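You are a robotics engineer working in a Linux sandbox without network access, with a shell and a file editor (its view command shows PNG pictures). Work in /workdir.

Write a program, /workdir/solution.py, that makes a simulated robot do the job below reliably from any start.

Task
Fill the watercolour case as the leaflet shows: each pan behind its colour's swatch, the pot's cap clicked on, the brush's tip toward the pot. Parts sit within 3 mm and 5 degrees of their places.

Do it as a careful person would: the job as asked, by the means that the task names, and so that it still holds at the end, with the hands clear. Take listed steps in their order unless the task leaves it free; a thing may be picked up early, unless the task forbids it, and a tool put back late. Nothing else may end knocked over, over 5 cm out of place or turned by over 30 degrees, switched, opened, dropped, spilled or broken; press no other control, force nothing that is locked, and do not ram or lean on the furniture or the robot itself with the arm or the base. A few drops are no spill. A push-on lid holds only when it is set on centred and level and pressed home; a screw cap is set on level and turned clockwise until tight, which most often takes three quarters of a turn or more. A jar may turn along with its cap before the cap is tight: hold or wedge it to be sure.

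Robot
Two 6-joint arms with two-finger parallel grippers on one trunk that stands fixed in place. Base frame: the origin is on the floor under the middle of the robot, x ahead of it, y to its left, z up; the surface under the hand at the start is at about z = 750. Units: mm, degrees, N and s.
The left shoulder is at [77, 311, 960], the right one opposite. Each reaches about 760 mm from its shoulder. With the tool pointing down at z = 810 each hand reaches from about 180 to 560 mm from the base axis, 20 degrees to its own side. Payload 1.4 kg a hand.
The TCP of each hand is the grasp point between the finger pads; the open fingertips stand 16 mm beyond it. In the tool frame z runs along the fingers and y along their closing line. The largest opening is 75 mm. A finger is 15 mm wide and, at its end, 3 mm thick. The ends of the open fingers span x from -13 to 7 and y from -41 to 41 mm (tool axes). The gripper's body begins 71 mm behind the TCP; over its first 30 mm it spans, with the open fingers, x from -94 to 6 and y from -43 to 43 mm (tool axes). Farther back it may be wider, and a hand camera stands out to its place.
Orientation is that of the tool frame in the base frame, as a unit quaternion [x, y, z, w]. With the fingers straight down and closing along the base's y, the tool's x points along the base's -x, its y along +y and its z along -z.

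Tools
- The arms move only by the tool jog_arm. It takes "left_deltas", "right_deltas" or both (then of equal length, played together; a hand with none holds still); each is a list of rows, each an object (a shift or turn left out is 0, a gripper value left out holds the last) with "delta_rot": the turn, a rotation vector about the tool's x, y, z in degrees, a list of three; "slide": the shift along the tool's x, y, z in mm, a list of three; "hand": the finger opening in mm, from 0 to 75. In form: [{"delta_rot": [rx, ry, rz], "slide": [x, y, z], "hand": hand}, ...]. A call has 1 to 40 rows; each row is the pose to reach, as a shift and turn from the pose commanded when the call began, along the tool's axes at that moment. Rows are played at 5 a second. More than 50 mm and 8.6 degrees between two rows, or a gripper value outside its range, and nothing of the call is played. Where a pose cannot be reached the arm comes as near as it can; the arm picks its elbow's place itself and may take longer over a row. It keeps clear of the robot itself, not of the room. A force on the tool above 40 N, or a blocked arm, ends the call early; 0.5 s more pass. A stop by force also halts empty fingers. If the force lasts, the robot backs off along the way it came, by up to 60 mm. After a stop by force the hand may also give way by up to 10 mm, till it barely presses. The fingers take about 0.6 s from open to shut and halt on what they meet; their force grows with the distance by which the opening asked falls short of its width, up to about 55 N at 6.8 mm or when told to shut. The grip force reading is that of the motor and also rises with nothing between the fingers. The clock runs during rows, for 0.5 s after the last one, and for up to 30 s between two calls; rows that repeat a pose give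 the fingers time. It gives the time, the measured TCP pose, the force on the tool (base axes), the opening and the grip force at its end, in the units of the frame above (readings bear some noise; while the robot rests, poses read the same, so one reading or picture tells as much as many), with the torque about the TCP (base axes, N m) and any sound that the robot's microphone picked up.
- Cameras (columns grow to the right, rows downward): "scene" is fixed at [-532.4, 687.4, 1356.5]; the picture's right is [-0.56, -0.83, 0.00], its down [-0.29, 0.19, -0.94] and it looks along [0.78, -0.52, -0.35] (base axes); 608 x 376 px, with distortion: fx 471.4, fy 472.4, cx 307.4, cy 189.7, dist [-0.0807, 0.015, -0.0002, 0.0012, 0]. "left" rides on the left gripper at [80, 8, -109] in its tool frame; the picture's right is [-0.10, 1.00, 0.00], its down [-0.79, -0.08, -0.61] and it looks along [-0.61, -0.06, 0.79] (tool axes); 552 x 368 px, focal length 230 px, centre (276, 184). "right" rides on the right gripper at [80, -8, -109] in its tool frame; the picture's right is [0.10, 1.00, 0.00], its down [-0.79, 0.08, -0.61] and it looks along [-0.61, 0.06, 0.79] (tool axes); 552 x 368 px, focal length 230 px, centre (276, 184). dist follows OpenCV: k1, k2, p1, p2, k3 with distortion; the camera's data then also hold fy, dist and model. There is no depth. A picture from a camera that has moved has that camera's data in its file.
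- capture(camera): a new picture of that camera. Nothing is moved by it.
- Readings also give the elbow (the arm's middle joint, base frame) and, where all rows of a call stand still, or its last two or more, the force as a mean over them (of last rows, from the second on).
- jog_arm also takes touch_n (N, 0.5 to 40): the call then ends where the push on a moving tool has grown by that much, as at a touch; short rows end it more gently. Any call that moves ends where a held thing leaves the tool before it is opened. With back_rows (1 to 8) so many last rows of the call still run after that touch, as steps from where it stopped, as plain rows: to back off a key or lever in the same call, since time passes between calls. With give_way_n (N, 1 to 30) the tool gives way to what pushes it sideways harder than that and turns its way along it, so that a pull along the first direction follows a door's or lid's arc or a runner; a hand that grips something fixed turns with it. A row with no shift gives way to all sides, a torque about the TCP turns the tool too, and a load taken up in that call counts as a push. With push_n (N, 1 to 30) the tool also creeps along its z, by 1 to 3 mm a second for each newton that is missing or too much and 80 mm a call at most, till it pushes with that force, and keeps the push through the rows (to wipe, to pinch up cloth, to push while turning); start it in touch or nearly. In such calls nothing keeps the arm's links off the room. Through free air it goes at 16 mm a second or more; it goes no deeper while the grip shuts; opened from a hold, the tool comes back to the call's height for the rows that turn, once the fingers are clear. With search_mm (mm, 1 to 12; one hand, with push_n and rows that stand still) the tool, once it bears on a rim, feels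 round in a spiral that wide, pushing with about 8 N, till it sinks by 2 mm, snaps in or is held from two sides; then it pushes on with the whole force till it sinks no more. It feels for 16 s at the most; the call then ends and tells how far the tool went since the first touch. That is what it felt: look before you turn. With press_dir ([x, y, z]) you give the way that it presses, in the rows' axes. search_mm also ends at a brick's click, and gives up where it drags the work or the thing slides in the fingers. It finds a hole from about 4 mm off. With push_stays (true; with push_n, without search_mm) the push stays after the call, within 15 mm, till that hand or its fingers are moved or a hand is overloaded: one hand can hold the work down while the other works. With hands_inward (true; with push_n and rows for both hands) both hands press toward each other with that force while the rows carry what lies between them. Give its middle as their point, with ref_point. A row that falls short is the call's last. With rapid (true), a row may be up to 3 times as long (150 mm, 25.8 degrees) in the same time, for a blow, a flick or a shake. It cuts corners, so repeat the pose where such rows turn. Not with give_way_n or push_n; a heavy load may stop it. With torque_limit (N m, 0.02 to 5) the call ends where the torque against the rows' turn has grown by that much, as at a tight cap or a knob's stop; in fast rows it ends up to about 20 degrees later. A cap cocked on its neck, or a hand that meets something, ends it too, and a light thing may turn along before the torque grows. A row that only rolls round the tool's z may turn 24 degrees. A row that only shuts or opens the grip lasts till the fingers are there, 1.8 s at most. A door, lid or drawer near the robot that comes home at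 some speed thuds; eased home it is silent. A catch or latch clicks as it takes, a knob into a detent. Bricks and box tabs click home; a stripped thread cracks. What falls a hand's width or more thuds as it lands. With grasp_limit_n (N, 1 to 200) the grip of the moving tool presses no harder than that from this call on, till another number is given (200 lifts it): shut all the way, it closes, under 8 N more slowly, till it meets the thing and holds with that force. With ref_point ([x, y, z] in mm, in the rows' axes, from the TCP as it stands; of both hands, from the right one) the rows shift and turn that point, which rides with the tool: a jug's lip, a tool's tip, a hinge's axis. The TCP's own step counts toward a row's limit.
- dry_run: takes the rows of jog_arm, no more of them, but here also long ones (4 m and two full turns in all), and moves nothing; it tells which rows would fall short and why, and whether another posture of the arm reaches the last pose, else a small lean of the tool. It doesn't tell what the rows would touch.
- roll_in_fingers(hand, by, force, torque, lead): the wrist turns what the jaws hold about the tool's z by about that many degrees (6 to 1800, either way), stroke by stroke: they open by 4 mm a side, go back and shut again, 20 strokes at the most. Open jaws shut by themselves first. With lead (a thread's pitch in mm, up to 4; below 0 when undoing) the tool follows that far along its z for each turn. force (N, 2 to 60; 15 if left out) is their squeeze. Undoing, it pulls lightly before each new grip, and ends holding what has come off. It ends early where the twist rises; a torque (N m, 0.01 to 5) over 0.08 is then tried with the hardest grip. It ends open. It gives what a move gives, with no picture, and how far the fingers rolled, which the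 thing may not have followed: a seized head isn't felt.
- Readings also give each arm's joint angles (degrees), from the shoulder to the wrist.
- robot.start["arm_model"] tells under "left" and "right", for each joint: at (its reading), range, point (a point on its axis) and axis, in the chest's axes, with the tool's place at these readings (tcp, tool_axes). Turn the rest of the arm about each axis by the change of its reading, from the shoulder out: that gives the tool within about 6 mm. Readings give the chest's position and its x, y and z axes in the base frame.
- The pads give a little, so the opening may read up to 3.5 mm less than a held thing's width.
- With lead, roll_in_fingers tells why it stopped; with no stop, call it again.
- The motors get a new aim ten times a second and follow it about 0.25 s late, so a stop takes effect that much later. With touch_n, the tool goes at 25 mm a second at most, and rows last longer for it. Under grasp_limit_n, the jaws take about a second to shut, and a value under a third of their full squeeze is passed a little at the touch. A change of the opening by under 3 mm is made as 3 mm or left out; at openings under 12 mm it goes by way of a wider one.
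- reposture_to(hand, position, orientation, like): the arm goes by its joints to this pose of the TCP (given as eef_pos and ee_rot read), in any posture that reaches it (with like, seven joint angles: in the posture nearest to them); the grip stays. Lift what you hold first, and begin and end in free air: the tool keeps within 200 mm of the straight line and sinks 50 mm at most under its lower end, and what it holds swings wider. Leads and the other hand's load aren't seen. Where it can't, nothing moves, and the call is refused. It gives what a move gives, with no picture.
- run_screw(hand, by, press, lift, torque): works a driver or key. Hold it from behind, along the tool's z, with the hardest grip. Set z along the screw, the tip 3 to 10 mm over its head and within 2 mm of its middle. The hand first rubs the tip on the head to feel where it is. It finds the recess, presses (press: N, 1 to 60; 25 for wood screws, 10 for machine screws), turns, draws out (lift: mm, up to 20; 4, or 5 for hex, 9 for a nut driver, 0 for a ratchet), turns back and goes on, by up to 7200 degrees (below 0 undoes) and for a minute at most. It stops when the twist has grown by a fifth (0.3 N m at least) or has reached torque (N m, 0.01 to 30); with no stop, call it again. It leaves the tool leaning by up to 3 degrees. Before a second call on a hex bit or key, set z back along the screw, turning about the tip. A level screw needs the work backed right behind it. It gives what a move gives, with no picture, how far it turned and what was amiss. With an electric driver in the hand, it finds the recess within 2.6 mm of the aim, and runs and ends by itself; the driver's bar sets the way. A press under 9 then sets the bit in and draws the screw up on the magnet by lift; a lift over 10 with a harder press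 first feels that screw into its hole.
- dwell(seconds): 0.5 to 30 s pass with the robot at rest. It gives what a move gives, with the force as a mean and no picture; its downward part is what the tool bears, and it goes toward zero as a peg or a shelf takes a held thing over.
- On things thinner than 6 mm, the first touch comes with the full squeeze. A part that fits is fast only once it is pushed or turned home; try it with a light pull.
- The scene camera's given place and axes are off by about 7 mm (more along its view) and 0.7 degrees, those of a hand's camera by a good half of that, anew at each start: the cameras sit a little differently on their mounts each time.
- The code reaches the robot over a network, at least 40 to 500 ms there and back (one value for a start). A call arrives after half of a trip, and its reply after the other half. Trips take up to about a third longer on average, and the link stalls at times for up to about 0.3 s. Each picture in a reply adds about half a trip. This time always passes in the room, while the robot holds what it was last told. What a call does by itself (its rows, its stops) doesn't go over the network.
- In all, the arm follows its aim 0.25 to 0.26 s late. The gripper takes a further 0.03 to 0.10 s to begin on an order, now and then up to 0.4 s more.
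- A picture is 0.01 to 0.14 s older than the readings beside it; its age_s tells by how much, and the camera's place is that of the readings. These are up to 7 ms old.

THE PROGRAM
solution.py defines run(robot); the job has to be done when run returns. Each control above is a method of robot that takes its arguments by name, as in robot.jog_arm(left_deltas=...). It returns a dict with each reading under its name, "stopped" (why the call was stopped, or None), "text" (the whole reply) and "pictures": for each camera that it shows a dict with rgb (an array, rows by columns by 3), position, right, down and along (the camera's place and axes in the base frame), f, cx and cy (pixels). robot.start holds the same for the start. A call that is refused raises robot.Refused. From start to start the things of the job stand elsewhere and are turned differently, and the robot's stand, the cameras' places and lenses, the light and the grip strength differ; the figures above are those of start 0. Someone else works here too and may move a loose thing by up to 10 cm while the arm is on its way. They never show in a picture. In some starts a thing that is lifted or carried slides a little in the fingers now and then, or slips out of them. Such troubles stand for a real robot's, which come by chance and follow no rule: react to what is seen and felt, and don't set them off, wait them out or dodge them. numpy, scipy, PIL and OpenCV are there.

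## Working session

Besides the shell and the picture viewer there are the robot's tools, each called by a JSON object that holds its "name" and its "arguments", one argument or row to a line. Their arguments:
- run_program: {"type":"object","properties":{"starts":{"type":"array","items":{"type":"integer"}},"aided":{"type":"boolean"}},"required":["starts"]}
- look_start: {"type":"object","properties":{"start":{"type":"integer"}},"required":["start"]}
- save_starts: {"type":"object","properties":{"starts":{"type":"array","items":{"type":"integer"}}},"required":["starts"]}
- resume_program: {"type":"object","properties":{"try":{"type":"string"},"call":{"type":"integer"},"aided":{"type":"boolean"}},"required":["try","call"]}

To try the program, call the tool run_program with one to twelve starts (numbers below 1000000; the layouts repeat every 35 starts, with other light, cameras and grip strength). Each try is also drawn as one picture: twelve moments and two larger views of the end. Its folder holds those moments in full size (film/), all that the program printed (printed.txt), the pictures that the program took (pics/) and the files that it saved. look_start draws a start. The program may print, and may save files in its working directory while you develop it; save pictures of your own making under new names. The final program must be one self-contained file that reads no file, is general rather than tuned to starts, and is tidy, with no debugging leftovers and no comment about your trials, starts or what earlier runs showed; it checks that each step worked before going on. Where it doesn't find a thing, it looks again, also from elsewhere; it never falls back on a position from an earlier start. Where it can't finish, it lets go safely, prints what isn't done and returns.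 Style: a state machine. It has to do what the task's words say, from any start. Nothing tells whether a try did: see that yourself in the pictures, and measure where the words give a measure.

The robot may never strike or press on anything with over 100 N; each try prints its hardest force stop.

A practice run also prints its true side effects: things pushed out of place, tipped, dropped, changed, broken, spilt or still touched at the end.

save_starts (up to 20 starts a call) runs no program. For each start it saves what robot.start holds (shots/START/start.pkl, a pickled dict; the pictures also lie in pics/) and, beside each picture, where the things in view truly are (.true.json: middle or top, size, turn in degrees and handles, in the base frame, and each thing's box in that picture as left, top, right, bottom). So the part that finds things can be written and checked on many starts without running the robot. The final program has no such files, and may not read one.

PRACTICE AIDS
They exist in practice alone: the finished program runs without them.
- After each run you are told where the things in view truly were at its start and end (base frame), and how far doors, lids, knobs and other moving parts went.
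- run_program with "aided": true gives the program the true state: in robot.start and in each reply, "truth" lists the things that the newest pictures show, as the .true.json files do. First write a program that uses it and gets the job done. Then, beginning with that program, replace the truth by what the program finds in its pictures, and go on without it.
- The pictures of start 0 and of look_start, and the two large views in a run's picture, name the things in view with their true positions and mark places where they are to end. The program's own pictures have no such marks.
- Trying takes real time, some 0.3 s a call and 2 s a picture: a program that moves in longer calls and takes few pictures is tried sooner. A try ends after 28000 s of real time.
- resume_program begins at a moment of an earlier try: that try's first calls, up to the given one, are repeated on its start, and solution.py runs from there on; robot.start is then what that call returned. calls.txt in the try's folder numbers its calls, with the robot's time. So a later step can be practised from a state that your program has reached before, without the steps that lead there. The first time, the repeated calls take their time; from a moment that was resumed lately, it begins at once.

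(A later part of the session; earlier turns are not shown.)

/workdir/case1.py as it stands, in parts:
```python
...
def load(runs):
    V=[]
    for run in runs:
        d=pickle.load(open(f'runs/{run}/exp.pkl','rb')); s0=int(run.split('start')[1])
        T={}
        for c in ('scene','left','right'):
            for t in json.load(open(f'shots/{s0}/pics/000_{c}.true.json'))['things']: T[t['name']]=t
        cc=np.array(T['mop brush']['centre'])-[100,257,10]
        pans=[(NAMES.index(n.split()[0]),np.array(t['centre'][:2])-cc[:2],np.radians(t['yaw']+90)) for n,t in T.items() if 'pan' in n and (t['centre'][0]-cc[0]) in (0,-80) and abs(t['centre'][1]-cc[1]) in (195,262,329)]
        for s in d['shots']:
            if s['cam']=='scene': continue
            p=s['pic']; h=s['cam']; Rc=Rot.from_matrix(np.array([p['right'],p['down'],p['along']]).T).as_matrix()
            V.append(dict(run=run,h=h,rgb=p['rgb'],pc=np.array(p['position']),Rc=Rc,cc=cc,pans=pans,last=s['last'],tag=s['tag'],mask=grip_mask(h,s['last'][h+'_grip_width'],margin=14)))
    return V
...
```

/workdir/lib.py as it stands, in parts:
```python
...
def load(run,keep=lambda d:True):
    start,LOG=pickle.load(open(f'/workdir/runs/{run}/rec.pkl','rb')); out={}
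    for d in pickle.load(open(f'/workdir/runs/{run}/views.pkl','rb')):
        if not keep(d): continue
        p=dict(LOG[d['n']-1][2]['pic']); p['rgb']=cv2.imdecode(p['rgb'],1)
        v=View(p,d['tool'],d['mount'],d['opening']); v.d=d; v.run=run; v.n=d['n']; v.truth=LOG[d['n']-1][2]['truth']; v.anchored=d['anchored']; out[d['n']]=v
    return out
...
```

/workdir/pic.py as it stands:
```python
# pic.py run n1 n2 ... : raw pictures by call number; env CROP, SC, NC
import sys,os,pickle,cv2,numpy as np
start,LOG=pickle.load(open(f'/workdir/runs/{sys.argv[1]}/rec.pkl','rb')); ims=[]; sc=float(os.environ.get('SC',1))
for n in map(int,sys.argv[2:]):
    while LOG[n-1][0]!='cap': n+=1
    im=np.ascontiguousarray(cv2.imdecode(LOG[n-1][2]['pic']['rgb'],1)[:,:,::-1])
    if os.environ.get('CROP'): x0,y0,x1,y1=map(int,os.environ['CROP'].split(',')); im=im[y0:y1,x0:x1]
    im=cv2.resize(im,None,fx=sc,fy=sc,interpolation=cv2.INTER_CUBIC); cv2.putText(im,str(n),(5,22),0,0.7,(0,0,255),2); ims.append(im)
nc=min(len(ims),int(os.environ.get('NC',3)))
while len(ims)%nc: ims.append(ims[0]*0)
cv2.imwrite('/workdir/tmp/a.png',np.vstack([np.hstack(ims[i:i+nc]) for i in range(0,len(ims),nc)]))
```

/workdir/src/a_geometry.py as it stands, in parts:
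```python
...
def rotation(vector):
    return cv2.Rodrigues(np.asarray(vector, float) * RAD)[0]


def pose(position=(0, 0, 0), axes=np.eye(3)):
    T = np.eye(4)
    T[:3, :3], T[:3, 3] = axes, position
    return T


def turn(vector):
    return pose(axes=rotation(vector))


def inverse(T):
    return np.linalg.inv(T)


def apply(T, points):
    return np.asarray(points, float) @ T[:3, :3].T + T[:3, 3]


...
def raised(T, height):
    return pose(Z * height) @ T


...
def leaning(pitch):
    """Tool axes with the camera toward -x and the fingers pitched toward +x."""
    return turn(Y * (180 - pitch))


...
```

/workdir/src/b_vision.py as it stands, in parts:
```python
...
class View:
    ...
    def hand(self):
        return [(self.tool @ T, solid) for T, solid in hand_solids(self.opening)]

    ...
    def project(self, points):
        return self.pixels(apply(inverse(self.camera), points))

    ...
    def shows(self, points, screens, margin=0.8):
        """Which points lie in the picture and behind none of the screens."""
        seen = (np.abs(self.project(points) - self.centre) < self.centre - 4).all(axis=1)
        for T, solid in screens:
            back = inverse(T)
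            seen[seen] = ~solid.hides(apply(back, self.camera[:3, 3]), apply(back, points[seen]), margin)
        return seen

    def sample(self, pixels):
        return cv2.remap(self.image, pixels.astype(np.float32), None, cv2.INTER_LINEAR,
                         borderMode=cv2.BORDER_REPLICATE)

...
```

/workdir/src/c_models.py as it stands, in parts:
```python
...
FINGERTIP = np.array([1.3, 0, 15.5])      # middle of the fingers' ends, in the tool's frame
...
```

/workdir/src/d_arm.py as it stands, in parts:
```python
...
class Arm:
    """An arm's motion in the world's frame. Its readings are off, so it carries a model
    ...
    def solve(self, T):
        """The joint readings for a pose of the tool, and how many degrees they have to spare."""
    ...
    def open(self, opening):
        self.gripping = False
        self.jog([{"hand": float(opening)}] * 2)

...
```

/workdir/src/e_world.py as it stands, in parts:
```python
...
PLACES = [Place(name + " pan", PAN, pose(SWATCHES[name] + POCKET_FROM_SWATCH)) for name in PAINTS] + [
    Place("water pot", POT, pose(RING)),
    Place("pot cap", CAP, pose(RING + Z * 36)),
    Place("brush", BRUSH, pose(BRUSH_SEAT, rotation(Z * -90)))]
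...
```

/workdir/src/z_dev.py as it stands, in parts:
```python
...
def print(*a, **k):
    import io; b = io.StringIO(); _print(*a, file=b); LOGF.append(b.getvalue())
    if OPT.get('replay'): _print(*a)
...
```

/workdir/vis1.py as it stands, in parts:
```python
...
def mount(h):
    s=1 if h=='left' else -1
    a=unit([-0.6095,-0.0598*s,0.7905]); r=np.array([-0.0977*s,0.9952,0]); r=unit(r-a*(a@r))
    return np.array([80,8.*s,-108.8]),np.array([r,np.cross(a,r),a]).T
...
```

View /workdir/tmp/a.png

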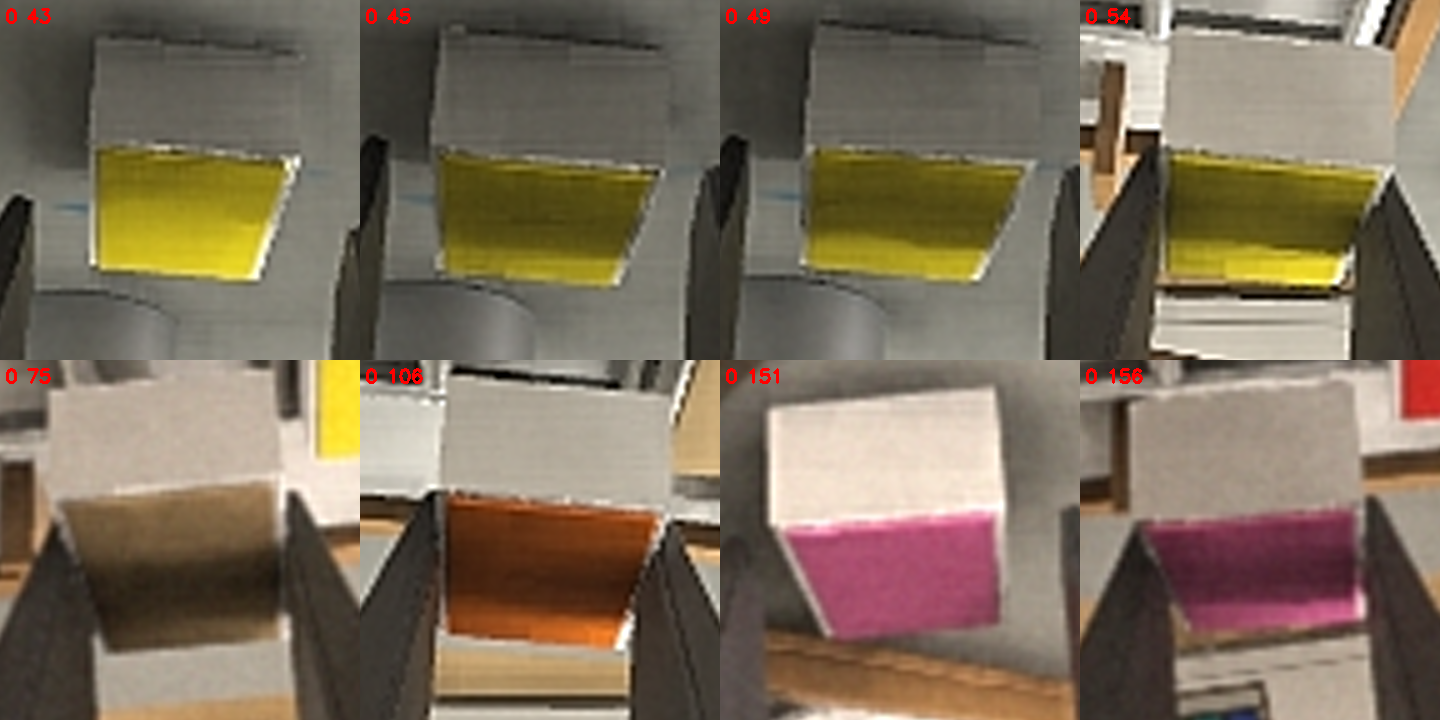

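```bash
cd /workdir && awk '/PLAN water pot/{f=1} f' runs/011_start27/log.txt | cut -c1-190 | head -90
```

```text
== PLAN water pot right cost 4.5 pitch 34 [-7.59  0.   37.58] open 54 spare False [  0.   0. -45.] [0. 0. 0.] cpu 4.8
== PICK water pot #617 t 1001.7
   #619 case none q0.82 s0.05 reloc True [  89.7 -218.7   -8.8   31.2] tilt 0 q0.90 freez -9.1 miss [-0.2 -5.9 45.1  0.7 -0.2  0.3]
   #621 case none q0.84 s0.05 reloc True [  90.2 -218.8   -8.7   31.2] tilt 0 q0.83 freez -8.8 miss [ 1.5  1.5 17.5 -0.1  0.1 -0.5]
   #623 case none q0.72 s0.04 reloc True [  90.6 -217.6   -8.6   31.2] tilt 0 q1.00 freez -8.7 miss [ 0.2 -0.1 -0.4 -0.   0.1 -0. ]
   #625 case none q0.72 s0.04 hold [-0.1  0.2 -2.5  0.1 -0.  -0. ] q0.96 w 38.9 at [  58.5 -120.8   -7.7   -0.3    0.1  -13.8]
== PUT water pot #626 t 1021.8
   #628 case [-1.2  1.1  0.3  0.   0.3  0.1] q0.80 s0.32 hold [-0.1  0.2 -2.6  0.2  0.2 -0. ] q0.93 w 38.9 at [-0.9  0.6 26.1 -0.2  0.2  0.1]
   #630 case [0.1 0.9 0.8 0.2 0.1 0.2] q0.75 s0.30 hold [-0.2  0.2 -2.6  0.1  0.2 -0. ] q0.86 w 38.9 at [ 0.5  0.6 16.1  0.1 -0.1  0.1]
   #632 case [ 0.2 -0.2 -0.4  0.2 -0.1  0.1] q0.73 s0.29 hold [-0.3  0.2 -2.7  0.1  0.5 -0. ] q0.83 w 38.9 at [ 0.7 -0.2 13.6  0.2 -0.3  0.1]
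   #634 case [-0.1 -0.4  0.3 -0.2 -0.1 -0.1] q0.70 s0.24 hold [-0.2 -0.1 -2.5 -0.2  0.1 -0. ] q0.89 w 38.9 at [-0.5 -0.   1.2  0.3  0.1  0. ]
== CHECK water pot #637 t 1035.8
   #638 case [ 0.2 -1.5 -0.6  0.   0.  -0.1] q0.81 s0.36 sits water pot True [-0.4 -0.   0.   0.   0.   0. ] q0.99 1
== PLAN pot cap right cost 5.5 pitch 34 [-7.59  0.   18.76] open 57 spare False [  -0.   -0. -120.] [  0.   0. -15.] cpu 4.1
== PICK pot cap #638 t 1035.8
   #640 case none q0.91 s0.04 reloc True [  90.1 -301.9   -8.9  123.1] tilt 0 q0.93 freez -9.5 miss [-0.6  2.3 47.  -0.4  0.1 -0.3]
   #642 case none q0.88 s0.03 reloc True [  90.3 -301.1   -9.   123.1] tilt 0 q0.87 freez -9.4 miss [ 2.1  1.3 15.8  0.2  0.3  0.2]
   #644 case none q0.80 s0.02 reloc True [  90.  -301.    -9.1  123.1] tilt 0 q0.83 freez -9.5 miss [-1.2 -1.2  0.6  0.   0.   0. ]
   #646 case none q0.79 s0.02 hold [-1.7 -0.  -0.3  0.2 -0.5  0.1] q0.44 w 42.2 at [  55.6 -202.   -45.1   -0.4    0.4   18.1]
== PUT pot cap #647 t 1052.5
   #649 case [-0.8  2.  -0.1  0.2  0.2  0.4] q0.84 s0.27 hold [-2.1 -0.  -0.   0.3 -0.1  0.1] q0.26 w 42.2 at [-0.7  2.1 19.9  0.1  0.4  0.9]
   #651 case [ 0.1 -0.4  0.3  0.1 -0.   0.1] q0.84 s0.27 hold [-1.7  0.1 -0.1  0.6 -0.6  0.1] q0.82 w 42.2 at [-0.2  0.6 15.2 -0.   0.2 -0.2]
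   #653 case [0.  0.5 0.5 0.1 0.  0.1] q0.81 s0.26 hold [-2.1 -0.1 -0.  -0.4  0.1  0.2] q0.74 w 42.2 at [ 1.  -0.6  2.4  0.8 -1.  -0.4]
== CHECK pot cap #656 t 1064.6
== PRESS pot cap #657 t 1064.6
   #658 case [-0.1  0.   0.  -0.  -0.  -0. ] q0.89 s0.29
   #658 case [-0.1  0.   0.  -0.  -0.  -0. ] q0.89 s0.29 reloc True [  26.  -101.7   36.4   -0.4] tilt 1 q1.00 freez 36.1 miss [ 3.   9.1 40.4 60.3  0.2 86.3]
   #660 case [-1.3  2.2 -0.3  0.   0.   0.4] q0.84 s0.22
   #662 case [ 1.  -0.3  0.7  0.  -0.1 -0. ] q0.81 s0.24
   #668 case none q0.22 s0.05
   #668 case none q0.22 s0.05 sits pot cap False [ 0.3 -0.5  0.4  0.1  0.5 -0. ] q0.43 1
== PLAN pot cap right cost 3.7 pitch 24 [-5.12  0.   19.14] open 57 spare False [  0.   0. -15.] [  0.   0. -15.] cpu 4.6
== PICK pot cap #668 t 1083.8
   #670 case none q0.15 s0.07 reloc False [  26.  -101.7   36.4   -0.4] tilt 1 q0.00 freez 37.7 miss [-19.3  14.3  40.8  -5.1  -4.6   4.3]
no way to take the pot cap
== SEARCH pot cap #670 t 1092.3
   #672 case none q0.17 s0.06
   #674 case none q0.00 s0.00
   #676 case none q0.19 s0.12
   #678 case none q0.25 s0.20
   #680 case none q0.24 s0.11
 ! case shifted [-34.12 -18.33   0.     0.     0.    -7.56]
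   #682 case [-0.7  0.2  2.2 -0.1 -0.3  0. ] q0.74 s0.62
== PLAN pot cap right cost 3.8 pitch 6 [-0.33  0.   18.55] open 57 spare False [0. 0. 0.] [  0.   0. 120.] cpu 3.9
== PICK pot cap #682 t 1130.2
   #684 case none q0.44 s0.06 reloc True [-117.2 -117.9  -14.9   32.6] tilt 4 q0.73 freez -16.1 miss [ 0.8  2.6 52.3  2.   2.7 -0.4]
   #686 case none q0.48 s0.05 reloc True [-116.9 -117.6  -16.3   32.6] tilt 2 q0.76 freez -15.7 miss [-0.2 -0.3 18.9 -0.3 -0.8  0.1]
   #688 case none q0.51 s0.05 reloc True [-116.5 -119.2  -19.2   32.6] tilt 2 q0.74 freez -18.7 miss [-3.4 -1.5 10.2 -0.9 -2.2  0.1]
   #690 case none q0.37 s0.03 reloc True [-116.8 -119.5  -22.2   32.6] tilt 1 q0.66 freez -21.7 miss [-4.1 -1.5 10.7 -1.8 -2.9  0. ]
 ! #691 t=1146.3 ['stopped in row 3 (right hand): the force on the tool passed its limit at 41 N (the readings are from after the stop); the commanded pose is now the measured one']
pick: stopped in row 3 (right hand): the force on the tool passed its limit at 41 N (the readings are from after the stop); the commanded pose is now the measured one
== RECOVER pot cap #691 t 1146.3
no way to take the pot cap
== PLAN brush left cost 3.4 pitch 4 [-70.22   0.    11.55] open 24 spare False [32.  0.  0.] [48.  0.  0.] cpu 7.5
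== PICK brush #692 t 1148.2
   #696 case none q0.00 s0.00 reloc True [ 96.8 291.7   9.4 -82.7] tilt 0 q0.98 freez 7.2 miss [ 0.5  2.9 46.3 -0.1 -0.4 -0.4]
   #698 case none q0.00 s0.00 reloc True [ 97.1 294.2   9.4 -82.7] tilt 0 q0.93 freez 9.1 miss [-1.9 -1.6 14.5  0.  -0.2  0.1]
   #700 case none q0.00 s0.00 reloc True [ 97.1 293.9   9.4 -82.6] tilt 0 q0.91 freez 8.3 miss [-0.3  1.9  0.6  0.   0.1  0. ]
   #702 case none q0.00 s0.00 reloc True [ 97.3 294.7   9.4 -82.5] tilt 0 q0.91 freez 8.9 miss [-0.8 -1.3 -0.3  0.2  0.1 -0. ]
   #704 case none q0.00 s0.00 hold [ 0.6  0.3 -0.4  0.6  0.2  0.3] q0.86 w 8.5 at [ 81.5 292.8  -8.3   1.9  15.9   7.1]
== PUT brush #705 t 1187.3
put: the case is not where it was
== RECOVER brush #707 t 1192.0
   #710 case [-1.2 -0.5 -2.6  0.4 -0.   0.3] q0.80 s0.58
== PUT brush #710 t 1199.0
put: the case is not where it was
== RECOVER brush #712 t 1204.3
   #715 case [-0.7  0.1 -1.9  0.4  0.   0.2] q0.81 s0.59
 ! #718 t=1219.5 ["stopped in row 3 (left hand): the force on the tool changed by as much as was asked; the commanded pose now lies on the row's line, as far along as the tool got"]
== PLAN brush left cost 3.4 pitch 4 [-70.22   0.    11.55] open 24 spare False [32.  0.  0.] [48.  0.  0.] cpu 7.0
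== PICK brush #721 t 1223.8
   #723 case none q0.00 s0.00 reloc True [ 96.8 292.6   9.4 -82.9] tilt 0 q0.96 freez 7.0 miss [ 0.9  0.7 46.3 -0.2  0.4  0.5]
   #725 case none q0.00 s0.00 reloc True [ 96.5 294.1   9.4 -82.6] tilt 0 q0.93 freez 8.4 miss [-0.7 -0.5 17.1  0.2 -0.2 -0.1]
   #727 case none q0.00 s0.00 reloc True [ 96.2 293.8   9.4 -82.7] tilt 0 q0.91 freez 8.1 miss [-0.6  0.6 -0.2  0.1 -0.   0. ]
   #729 case none q0.00 s0.00 hold [ 1.   0.5  0.1  0.2 -0.   0.4] q0.86 w 8.6 at [ 80.9 292.6  -7.9   2.1  15.9   7.1]
== PUT brush #730 t 1240.4
   #732 case [-3.5  1.3 -1.7  0.1  0.2  0. ] q0.68 s0.21 hold [1.  0.2 0.1 0.2 0.  0.3] q0.95 w 8.6 at [-3.9  2.1 19.6  0.5  0.5 -0.3]
   #734 case [-0.3  0.  -0.2  0.1  0.1 -0. ] q0.67 s0.18 hold [1.  0.3 0.  0.2 0.  0.3] q0.57 w 8.6 at [ 0.   0.2 11.5  0.1  0.  -0.1]
put: the case is not where it was
== RECOVER brush #736 t 1249.1
   #739 case [-1.1 -0.3 -2.4  0.4 -0.   0.3] q0.80 s0.57
== PUT brush #739 t 1256.0
put: the case is not where it was
== RECOVER brush #741 t 1261.5
   #744 case [-1.  -0.1 -2.2  0.4  0.   0.3] q0.81 s0.58
 ! #747 t=1276.7 ["stopped in row 3 (left hand): the force on the tool changed by as much as was asked; the commanded pose now lies on the row's line, as far along as the tool got"]
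== PLAN brush left cost 3.4 pitch 4 [-70.22   0.    11.55] open 24 spare False [32.  0.  0.] [48.  0.  0.] cpu 6.1
== PICK brush #750 t 1281.0
   #752 case none q0.00 s0.00 reloc True [ 97.  294.    9.4 -82.8] tilt 0 q0.98 freez 8.1 miss [ 0.4 -1.8 45.8  0.4  0.1  0.4]
   #754 case none q0.00 s0.00 reloc True [ 96.4 295.6   9.4 -82.6] tilt 0 q0.94 freez 8.4 miss [-2.2  1.7 17.4 -0.2 -0.2 -0. ]
```

```bash
cd /workdir && python - <<'E'
import pickle
start,LOG=pickle.load(open('/workdir/runs/011_start27/rec.pkl','rb'))
for n in range(652,671):
    k,a,o=LOG[n-1]
    if k=='jog': print(n,{x:y for x,y in a.items() if 'deltas' not in x},len(a['right_deltas']),o['clock'],o['right_eef_pos'],o['right_force'],o['right_grip_width'],o.get('heard'))
    else: print(n,'   ',[(x['name'][-4:],x['centre'],x['tilt']) for x in o['truth'] if 'pot' in x['name'] or 'case' in x['name']])
E
CROP=100,20,460,300 SC=1.3 NC=3 python pic.py 011_start27 653 658 660 662 668 670
```

```text
652 {} 4 1059.8 [588.0, -198.7, 828.1] [-0.7, 0.6, 1.0] 42.2 None
653     [(' pot', [596.0, -202.0, 790.0], 0), (' cap', [595.0, -202.0, 814.0], 0), ('case', [570.0, -100.0, 775.0], 0)]
654 {} 2 1061.3 [588.3, -198.2, 827.3] [-2.8, 0.6, 0.2] 49.3 None
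655 {} 6 1063.2 [588.2, -198.9, 844.4] [0.8, 0.5, -1.2] 49.3 None
656 {} 4 1064.6 [578.3, -195.9, 861.7] [2.3, 1.6, -0.5] 63.2 None
657     [(' pot', [596.0, -202.0, 790.0], 0), (' cap', [595.0, -202.0, 813.0], 0), ('case', [570.0, -100.0, 775.0], 0)]
658     [(' pot', [596.0, -202.0, 790.0], 0), (' cap', [595.0, -202.0, 813.0], 0), ('case', [570.0, -100.0, 775.0], 0)]
659 {} 4 1067.2 [592.6, -199.2, 853.5] [7.8, 3.4, -0.4] 35.2 None
660     [(' pot', [596.0, -202.0, 790.0], 0), (' cap', [595.0, -202.0, 813.0], 0), ('case', [570.0, -100.0, 775.0], 0)]
661 {} 4 1069.0 [594.0, -198.8, 843.0] [-0.4, -0.4, 0.1] 0.0 None
662     [(' pot', [596.0, -202.0, 790.0], 0), (' cap', [595.0, -202.0, 813.0], 0), ('case', [570.0, -100.0, 775.0], 0)]
663 {'push_n': 12, 'press_dir': [0.5717774464883864, -0.012113377243770857, 0.8203193389034362]} 15 1073.1 [620.2, -195.8, 829.5] [-1.6, 0.3, 9.9] 0.0 None
664 {'push_n': 20, 'press_dir': [0.6566851677469699, -0.05988418092928154, 0.7517835295718864]} 15 1076.8 [620.7, -194.8, 783.7] [-3.0, 0.7, 16.4] 0.0 None
665 {'push_n': 30, 'press_dir': [0.6691134181553581, -0.07581203379280652, 0.7392832807365873]} 15 1080.4 [618.0, -196.1, 773.9] [-13.2, 1.0, 31.6] 0.0 None
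666 {} 6 1082.3 [619.8, -195.4, 786.9] [3.6, 1.6, 3.6] 0.0 None
667 {} 4 1083.8 [604.7, -185.1, 796.2] [7.0, 3.0, -3.0] 48.3 None
668     [(' pot', [507.0, -174.0, 793.0], 88), (' cap', [427.0, -222.0, 762.0], 163)]
669 {} 14 1092.3 [558.8, -200.9, 859.8] [-3.6, -1.0, -0.1] 57.3 None
670     [(' pot', [465.0, -181.0, 793.0], 92), (' cap', [408.0, -220.0, 757.0], 180), ('case', [538.0, -120.0, 775.0], 0)]
```

```bash
cd /workdir && python - <<'E'
import pickle,numpy as np
from scipy.spatial.transform import Rotation as R
np.set_printoptions(precision=1,suppress=True,linewidth=200)
for run in ('010_start0','010_start4','010_start27','011_start0','011_start27'):
  start,LOG=pickle.load(open(f'/workdir/runs/{run}/rec.pkl','rb')); last=None; print(run)
  for n,(k,a,o) in enumerate(LOG,1):
    if k!='jog': continue
    if 'push_n' in a:
        def f(o):
            M=R.from_quat(o['right_ee_rot']).as_matrix(); return np.array(o['right_eef_pos'])+M@[6,0,15.5],np.degrees(np.arccos(-M[2,2])),M[:2,2]
        p0,t0,d=f(last);p1,t1,_=f(o)
        print(' ',n,a['push_n'],p0,'d',p1-p0,'lean %.1f -> %.1f'%(t0,t1),np.degrees(np.arctan2(d[1],d[0])).round(),o['right_force'],o['right_mean force'],np.array(o['right_joint angles'])-last['right_joint angles'],o.get('heard'))
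    last=o
print(start['arm_model']['right'])
E
```

```text
010_start0
  85 12 [ 547.2 -148.4  825.5] d [ 0.7  0.3 -6.7] lean 26.0 -> 26.5 -15.0 [-5.0, -2.0, 12.8] [-1.09, 0.32, 12.16] [ 0.   0.2  0.   1.4 -2.1  0.2  0. ] None
  86 20 [ 547.9 -148.1  818.9] d [-0.5 -0.9 -2.4] lean 26.5 -> 26.6 -15.0 [-2.6, 1.0, 20.5] [-4.33, 0.03, 20.44] [ 0.1  0.   0.   0.6 -0.6  0.1 -0.2] snap
  87 30 [ 547.4 -149.1  816.5] d [-1.4 -0.6 -7. ] lean 26.6 -> 26.5 -15.0 [-11.3, -0.7, 29.9] [-8.42, -0.76, 28.77] [ 0.   0.5  0.   0.7 -0.9  0.3 -0.2] None
010_start4
  129 12 [547.7 -52.4 820.9] d [ 0.5 -0.5 -4.8] lean 17.9 -> 18.3 23.0 [-1.9, -1.4, 14.2] [0.6, 0.28, 11.68] [ 0.  -1.1  0.   3.5 -2.7  0.   0. ] None
  130 20 [548.2 -52.9 816.1] d [-0.6  0.1 -2.5] lean 18.3 -> 18.6 23.0 [0.1, -1.5, 20.1] [-1.33, -0.74, 19.99] [ 0.  -1.   0.   2.6 -1.9  0.   0. ] snap
  131 30 [547.6 -52.7 813.6] d [-2.6 -1.  -9.3] lean 18.6 -> 17.9 23.0 [-5.2, -2.4, 29.1] [-5.09, -2.65, 28.18] [ 0.1 -0.1  0.   2.1 -1.4  0.  -0.1] None
  164 12 [549.  -53.9 820.2] d [ 0.8  0.7 -5.4] lean 22.4 -> 22.7 20.0 [0.9, 1.3, 13.4] [0.82, 0.78, 11.92] [ 0.  -0.2  0.   1.8 -2.   0.1  0. ] None
  165 20 [549.8 -53.2 814.8] d [-0.1  0.2 -2. ] lean 22.7 -> 23.1 20.0 [-7.4, -3.2, 20.9] [-3.59, -1.78, 20.18] [ 0.1 -0.3  0.   1.  -1.   0.   0. ] None
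  166 30 [549.7 -52.9 812.8] d [-2.5 -1.4 -8.3] lean 23.1 -> 22.6 20.0 [-7.0, -3.2, 28.8] [-7.06, -3.19, 28.56] [ 0.   0.1  0.   1.8 -1.4  0.   0. ] None
010_start27
  89 12 [ 596.6 -198.4  827.1] d [ 0.3 -1.6 -7.7] lean 34.4 -> 35.4 -43.0 [1.4, 3.5, 14.6] [0.28, 2.87, 11.9] [ 0.1 -0.1  0.   2.3 -2.6  0.9 -0.3] None
  90 20 [ 596.9 -200.   819.4] d [ 0.1 -0.2 -1.9] lean 35.4 -> 35.7 -44.0 [-4.7, 3.3, 20.9] [-4.13, 3.23, 20.32] [ 0.1 -0.1  0.   0.7 -0.8  0.4  0. ] None
  91 30 [ 596.9 -200.2  817.5] d [-2.1 -1.6 -8.9] lean 35.7 -> 36.3 -44.0 [-10.6, 4.8, 30.1] [-9.3, 4.09, 28.25] [ 0.3  0.6  0.   1.1 -1.3  0.9 -0.7] snap
011_start0
  540 12 [ 548.4 -150.8  824.8] d [-0.4  0.  -7.3] lean 13.3 -> 13.6 15.0 [-4.9, -0.7, 12.5] [-1.17, -0.22, 11.49] [ 0.  -0.5  0.   2.5 -2.3  0.   0.1] None
  541 20 [ 548.  -150.8  817.5] d [-0.5  0.  -2.5] lean 13.6 -> 13.6 15.0 [-0.3, -0.7, 21.6] [-1.45, -0.21, 20.27] [ 0.  -0.2  0.   1.1 -0.9  0.   0. ] snap
011_start27
  663 12 [ 598.2 -199.8  826.9] d [ 28.1   3.2 -12.9] lean 36.1 -> 42.5 -13.0 [-1.6, 0.3, 9.9] [-1.03, -0.24, 8.46] [ -0.1   2.4   0.    2.1 -11.3   0.8   0.1] None
  664 20 [ 626.2 -196.6  814. ] d [  0.8   1.2 -45.7] lean 42.5 -> 43.6 -11.0 [-3.0, 0.7, 16.4] [1.12, -0.07, 12.74] [ 0.   4.4  0.   4.  -9.7 -0.3  0. ] None
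  665 30 [ 627.1 -195.4  768.4] d [-2.8 -1.5 -9.8] lean 43.6 -> 43.5 -10.0 [-13.2, 1.0, 31.6] [-11.78, 0.79, 30.47] [ 0.1  0.8  0.   1.1 -1.6  0.5 -0.1] None
{'at': [-36.64, 4.26, 0.0, 100.84, 74.59, 90.51, -36.46], 'range': [[-148.0, 173.0], [-88.0, 118.0], [0.0, 0.0], [2.0, 175.0], [-88.0, 88.0], [2.0, 178.0], [-118.0, 118.0]], 'point': [[60.0, -300.0, -40.9], [76.1, -311.9, 0.0], [76.1, -311.9, 0.0], [91.8, -323.6, 263.3], [294.1, -474.1, 257.4], [326.2, -497.9, 183.6], [294.4, -474.7, 148.1]], 'axis': [[0.0, 0.0, 1.0], [0.5968, 0.8024, 0.0], [0.0, 0.0, 0.0], [0.5968, 0.8024, 0.0], [0.5968, 0.8024, 0.0], [-0.8024, 0.5968, -0.0055], [-0.0009, -0.0105, -0.9999]], 'slides': [False, False, False, False, False, False, False], 'tcp': [250.3, -476.0, 17.1], 'tool_axes': [[-1.0, 0.0032, 0.0009], [0.0032, 0.9999, -0.0105], [-0.0009, -0.0105, -0.9999]]}
```

```bash
cd /workdir && python - <<'E'
import pickle,numpy as np
start,LOG=pickle.load(open('/workdir/runs/011_start27/rec.pkl','rb'))
for n in (656,659,661,663,664):
    k,a,o=LOG[n-1]; print(n,o['right_joint angles'],o['right_force'],o['right_ft_torque'],o['right_gripper_force'],o['right_grip_width'],[l for l in o['text'].split('\n') if not l.startswith(('left','right','chest'))])
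print(LOG[660][1])
start,LOG=pickle.load(open('/workdir/runs/010_start27/rec.pkl','rb'))
for n in (87,89,90,91):
    k,a,o=LOG[n-1]
    if k=='jog': print(n,o['right_joint angles'],o['right_force'],o['right_ft_torque'])
E
```

```text
656 [14.5, 40.7, 0.0, 80.7, 25.8, 106.0, 23.3] [2.3, 1.6, -0.5] [0.02, -0.04, 0.02] 0.1 63.2 ['clock: 1064.6']
659 [13.7, 44.2, 0.0, 76.4, 26.4, 105.7, 22.9] [7.8, 3.4, -0.4] [-0.03, 0.03, 0.0] 0.0 35.2 ['clock: 1067.2']
661 [13.7, 45.4, 0.0, 76.9, 24.7, 105.6, 22.6] [-0.4, -0.4, 0.1] [0.01, 0.04, 0.05] 8.0 0.0 ['clock: 1069.0']
663 [13.6, 47.8, 0.0, 79.0, 13.4, 106.4, 22.7] [-1.6, 0.3, 9.9] [0.03, 0.0, 0.01] 7.4 0.0 ['clock: 1073.1']
664 [13.6, 52.2, 0.0, 83.0, 3.7, 106.1, 22.7] [-3.0, 0.7, 16.4] [0.07, -0.03, 0.07] 7.9 0.0 ['clock: 1076.8']
{'right_deltas': [{'slide': [2.5804367294349504, -0.2696809603219208, 5.332805021812646], 'delta_rot': [-0.04274665656376359, -0.012684382512083547, 0.005943331510468509]}, {'slide': [5.1608734588700145, -0.5393619206438629, 10.66561004362535], 'delta_rot': [-0.08549331312752788, -0.02536876502416592, 0.01188666302094026]}, {'slide': [5.1608734588700145, -0.5393619206438629, 10.66561004362535], 'delta_rot': [-0.08549331312752788, -0.02536876502416592, 0.01188666302094026]}, {'slide': [5.1608734588700145, -0.5393619206438629, 10.66561004362535], 'delta_rot': [-0.08549331312752788, -0.02536876502416592, 0.01188666302094026]}]}
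87 [16.3, 55.7, 0.0, 55.7, 49.6, 119.2, 55.1] [1.0, -0.1, 1.7] [-0.05, 0.01, -0.03]
89 [16.4, 55.6, 0.0, 58.0, 47.0, 120.1, 54.8] [1.4, 3.5, 14.6] [0.01, 0.12, -0.02]
90 [16.5, 55.5, 0.0, 58.7, 46.2, 120.5, 54.8] [-4.7, 3.3, 20.9] [0.0, 0.14, -0.03]
91 [16.8, 56.1, 0.0, 59.8, 44.9, 121.4, 54.1] [-10.6, 4.8, 30.1] [0.02, 0.16, -0.05]
```

View /workdir/tmp/a.png

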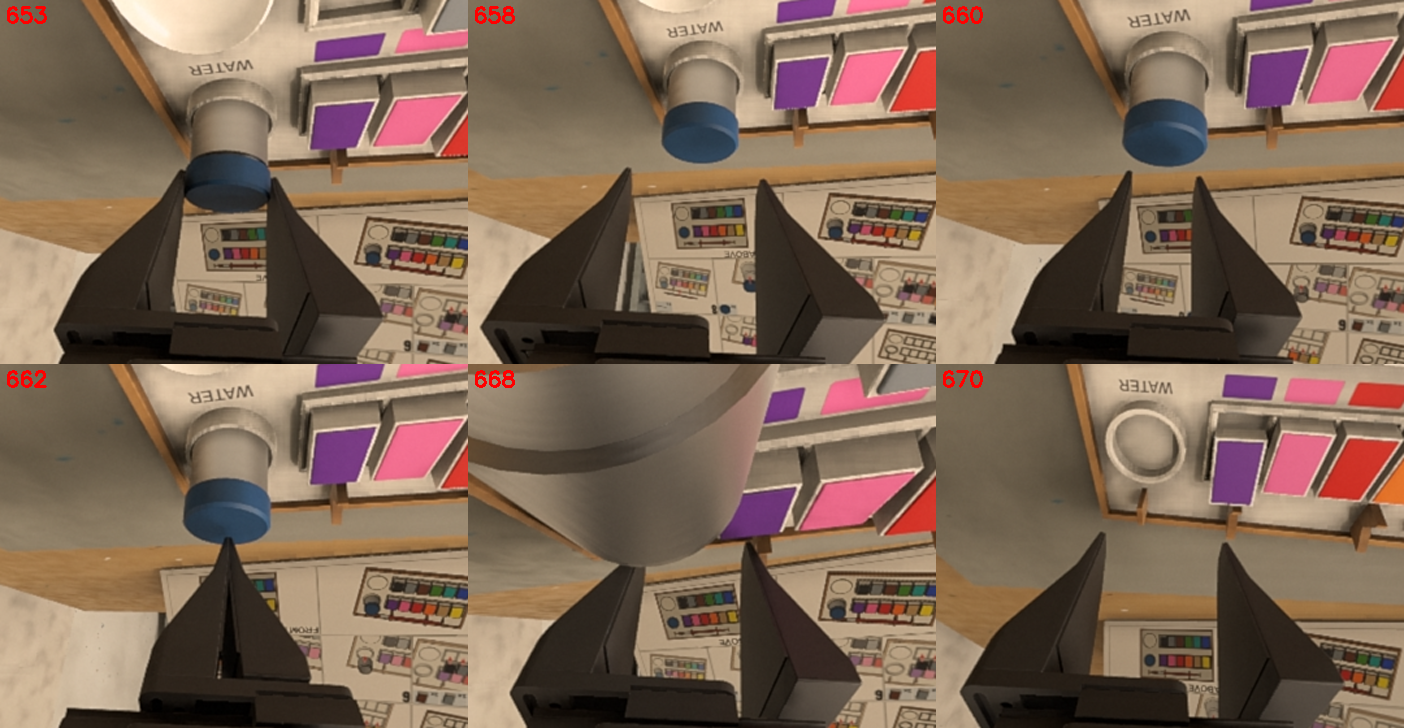

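```bash
cd /workdir && cat > tmp/w2.py <<'E'
exec(open('/workdir/lib.py').read())
import json,collections
cs=collections.defaultdict(list)
for s in range(35):
    for f in glob.glob(f'/workdir/shots/{s}/pics/*scene*.true.json')+glob.glob(f'/workdir/shots/{s}/*scene*.true.json'):
        d=json.load(open(f)); d=d if isinstance(d,list) else d.get('things',d)
        c=[x for x in d if 'case' in x['name']]
        if c: cs[(tuple(c[0]['centre'][:2]),c[0]['yaw'])].append(s)
        break
for k,v in sorted(cs.items()): print(k,v)
class R: pass
R.start=pickle.load(open('/workdir/runs/011_start0/rec.pkl','rb'))[0]
arms=[Arm(R,'left'),Arm(R,'right')]
def minpitch(arm,p,yaws=(0,),pt=FINGERTIP,m=2):
    for pitch in range(0,42,2):
        for y in yaws:
            T=pose(p)@turn(Z*y)@leaning(pitch)@pose(-pt)
            if min(arm.solve(T)[1],arm.solve(raised(T,16))[1])>m: return pitch
    return -1
for (c,_),v in sorted(cs.items()):
    print(c,'press',[minpitch(a,(c[0]+26,c[1]-101,820),range(-60,61,15)) for a in arms])
    for a in arms: print('   ',a.name[0],[minpitch(a,np.array([c[0],c[1],768.6+11.8])+p.seat[:3,3]) for p in PLACES[:12]])
E
OMP_NUM_THREADS=1 timeout 500 python tmp/w2.py
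```

```text
((520.0, -150.0), -90.0) [2, 18, 33]
((520.0, -100.0), -90.0) [14, 15]
((520.0, -50.0), -90.0) [11]
((520.0, 0.0), -90.0) [9]
((570.0, 0.0), -90.0) [17]
(520.0, -150.0) press [-1, 0]
    l [28, 34, -1, -1, -1, -1, 14, 20, 28, 36, -1, -1]
    r [18, 14, 12, 8, 6, 4, 2, 0, 0, 0, 0, 0]
(520.0, -100.0) press [-1, 0]
    l [22, 26, 32, 38, -1, -1, 6, 10, 16, 24, 30, 40]
    r [24, 20, 16, 12, 10, 8, 10, 4, 0, 0, 0, 0]
(520.0, -50.0) press [-1, 6]
    l [14, 18, 24, 28, 34, 40, 0, 4, 8, 14, 20, 26]
    r [34, 28, 22, 18, 14, 12, 20, 12, 8, 2, 0, 0]
(520.0, 0.0) press [36, 14]
    l [10, 12, 16, 20, 26, 30, 0, 0, 0, 6, 10, 16]
    r [-1, 38, 30, 26, 20, 16, 30, 22, 16, 10, 6, 2]
(570.0, 0.0) press [-1, 24]
    l [20, 24, 28, 32, 36, -1, 6, 8, 12, 16, 22, 26]
    r [-1, -1, -1, 36, 32, 28, 40, 34, 26, 22, 16, 12]
```

```bash
cd /workdir && cat >> lib.py <<'E'
def true_pose(v,name):
    """True pose in the world frame of the view (None if not listed or tilted)."""
    key={'brush':'mop brush'}.get(name,name.replace(' pan',' paint pan'))
    t=[x for x in v.truth or [] if x['name']==key]; c=[x for x in v.truth or [] if 'case' in x['name']]
    if c: CASES[v.run]=c[0]
    if not t or t[0]['tilt']>2 or v.run not in CASES: return None
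    c,t=CASES[v.run],t[0]; C=pose((*c['centre'][:2],768.6),rotation(Z*(c['yaw']+90)))
    h=0 if name=='brush' else t['size'][2]/2
    return v.d['case']@inverse(C)@pose(np.array(t['centre'])-Z*h,rotation(Z*(t['yaw']+90)))
CASES={}
FLOOR_GRID=np.array(list(itertools.product(np.linspace(-80,80,17),np.linspace(-130,130,27),[0])))
def white_of(v):
    g=apply(v.d['case'],FLOOR_GRID); g=g[v.shows(g,v.hand())]
    c=v.sample(v.project(g)[None])[0]; return np.median(c/c.mean(axis=1,keepdims=True),axis=0),np.percentile(c.mean(axis=1),(50,75,90)),len(g)
E
cat > tmp/w3.py <<'E'
exec(open('/workdir/lib.py').read())
for run in ('011_start0','011_start27'):
    V=load(run)
    for n,v in V.items():
        if v.anchored and v.d['state'] in('survey','recover') and n<500: print(run,n,v.mount[1,3]>0,*white_of(v))
E
OMP_NUM_THREADS=1 timeout 500 python tmp/w3.py
```

```text
011_start0 9 True [1.07 1.   0.93] [202.08 230.02 243.44] 418
011_start0 11 True [1.07 1.   0.93] [184.87 211.83 227.03] 417
011_start0 13 True [1.07 1.   0.92] [177.9  206.06 236.19] 444
011_start0 15 True [1.07 1.   0.93] [184.49 205.08 223.71] 254
011_start0 17 True [1.08 1.   0.92] [175.65 199.12 217.54] 143
011_start0 19 True [1.08 1.   0.91] [149.32 185.5  211.59] 181
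011_start0 29 False [1.03 1.01 0.96] [206.72 228.21 239.33] 431
011_start0 31 False [1.03 1.01 0.96] [215.61 237.82 249.61] 407
011_start0 33 False [1.03 1.01 0.96] [214.64 236.04 245.78] 442
011_start0 35 False [1.03 1.01 0.96] [207.64 237.13 248.69] 286
011_start0 37 False [1.03 1.01 0.96] [206.42 221.1  235.09] 109
011_start0 39 False [1.03 1.01 0.96] [208.65 226.41 236.3 ] 132
011_start0 159 True [1.08 1.   0.92] [187.46 209.48 223.71] 446
011_start0 180 True [1.07 1.   0.93] [196.77 224.55 236.7 ] 439
011_start0 486 False [1.04 1.01 0.95] [138.88 182.71 201.36] 439
011_start0 491 False [1.04 1.01 0.95] [149.33 195.52 214.33] 436
011_start27 9 True [1.06 1.03 0.92] [175.27 197.64 212.82] 413
011_start27 11 True [1.06 1.03 0.91] [157.98 179.24 194.21] 429
011_start27 13 True [1.06 1.03 0.91] [159.63 184.06 204.15] 440
011_start27 15 True [1.06 1.03 0.91] [149.56 170.44 184.96] 296
011_start27 17 True [1.06 1.03 0.91] [149.68 165.72 176.52] 118
011_start27 19 True [1.07 1.03 0.9 ] [167.62 192.53 215.91] 135
011_start27 29 False [1.14 1.01 0.85] [181.66 202.33 216.51] 442
011_start27 31 False [1.14 1.01 0.85] [175.34 196.47 205.71] 407
011_start27 33 False [1.14 1.01 0.85] [180.97 202.49 214.33] 443
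011_start27 35 False [1.13 1.01 0.86] [159.99 179.81 189.16] 248
011_start27 37 False [1.14 1.01 0.85] [184.32 200.62 219.06] 140
011_start27 39 False [1.14 1.01 0.85] [176.32 197.44 209.02] 166
011_start27 134 False [1.14 1.01 0.85] [188.75 208.5  221.68] 427
011_start27 167 False [1.14 1.01 0.85] [180.1  199.11 210.79] 429
011_start27 193 False [1.14 1.01 0.85] [178.93 198.26 209.88] 429
```

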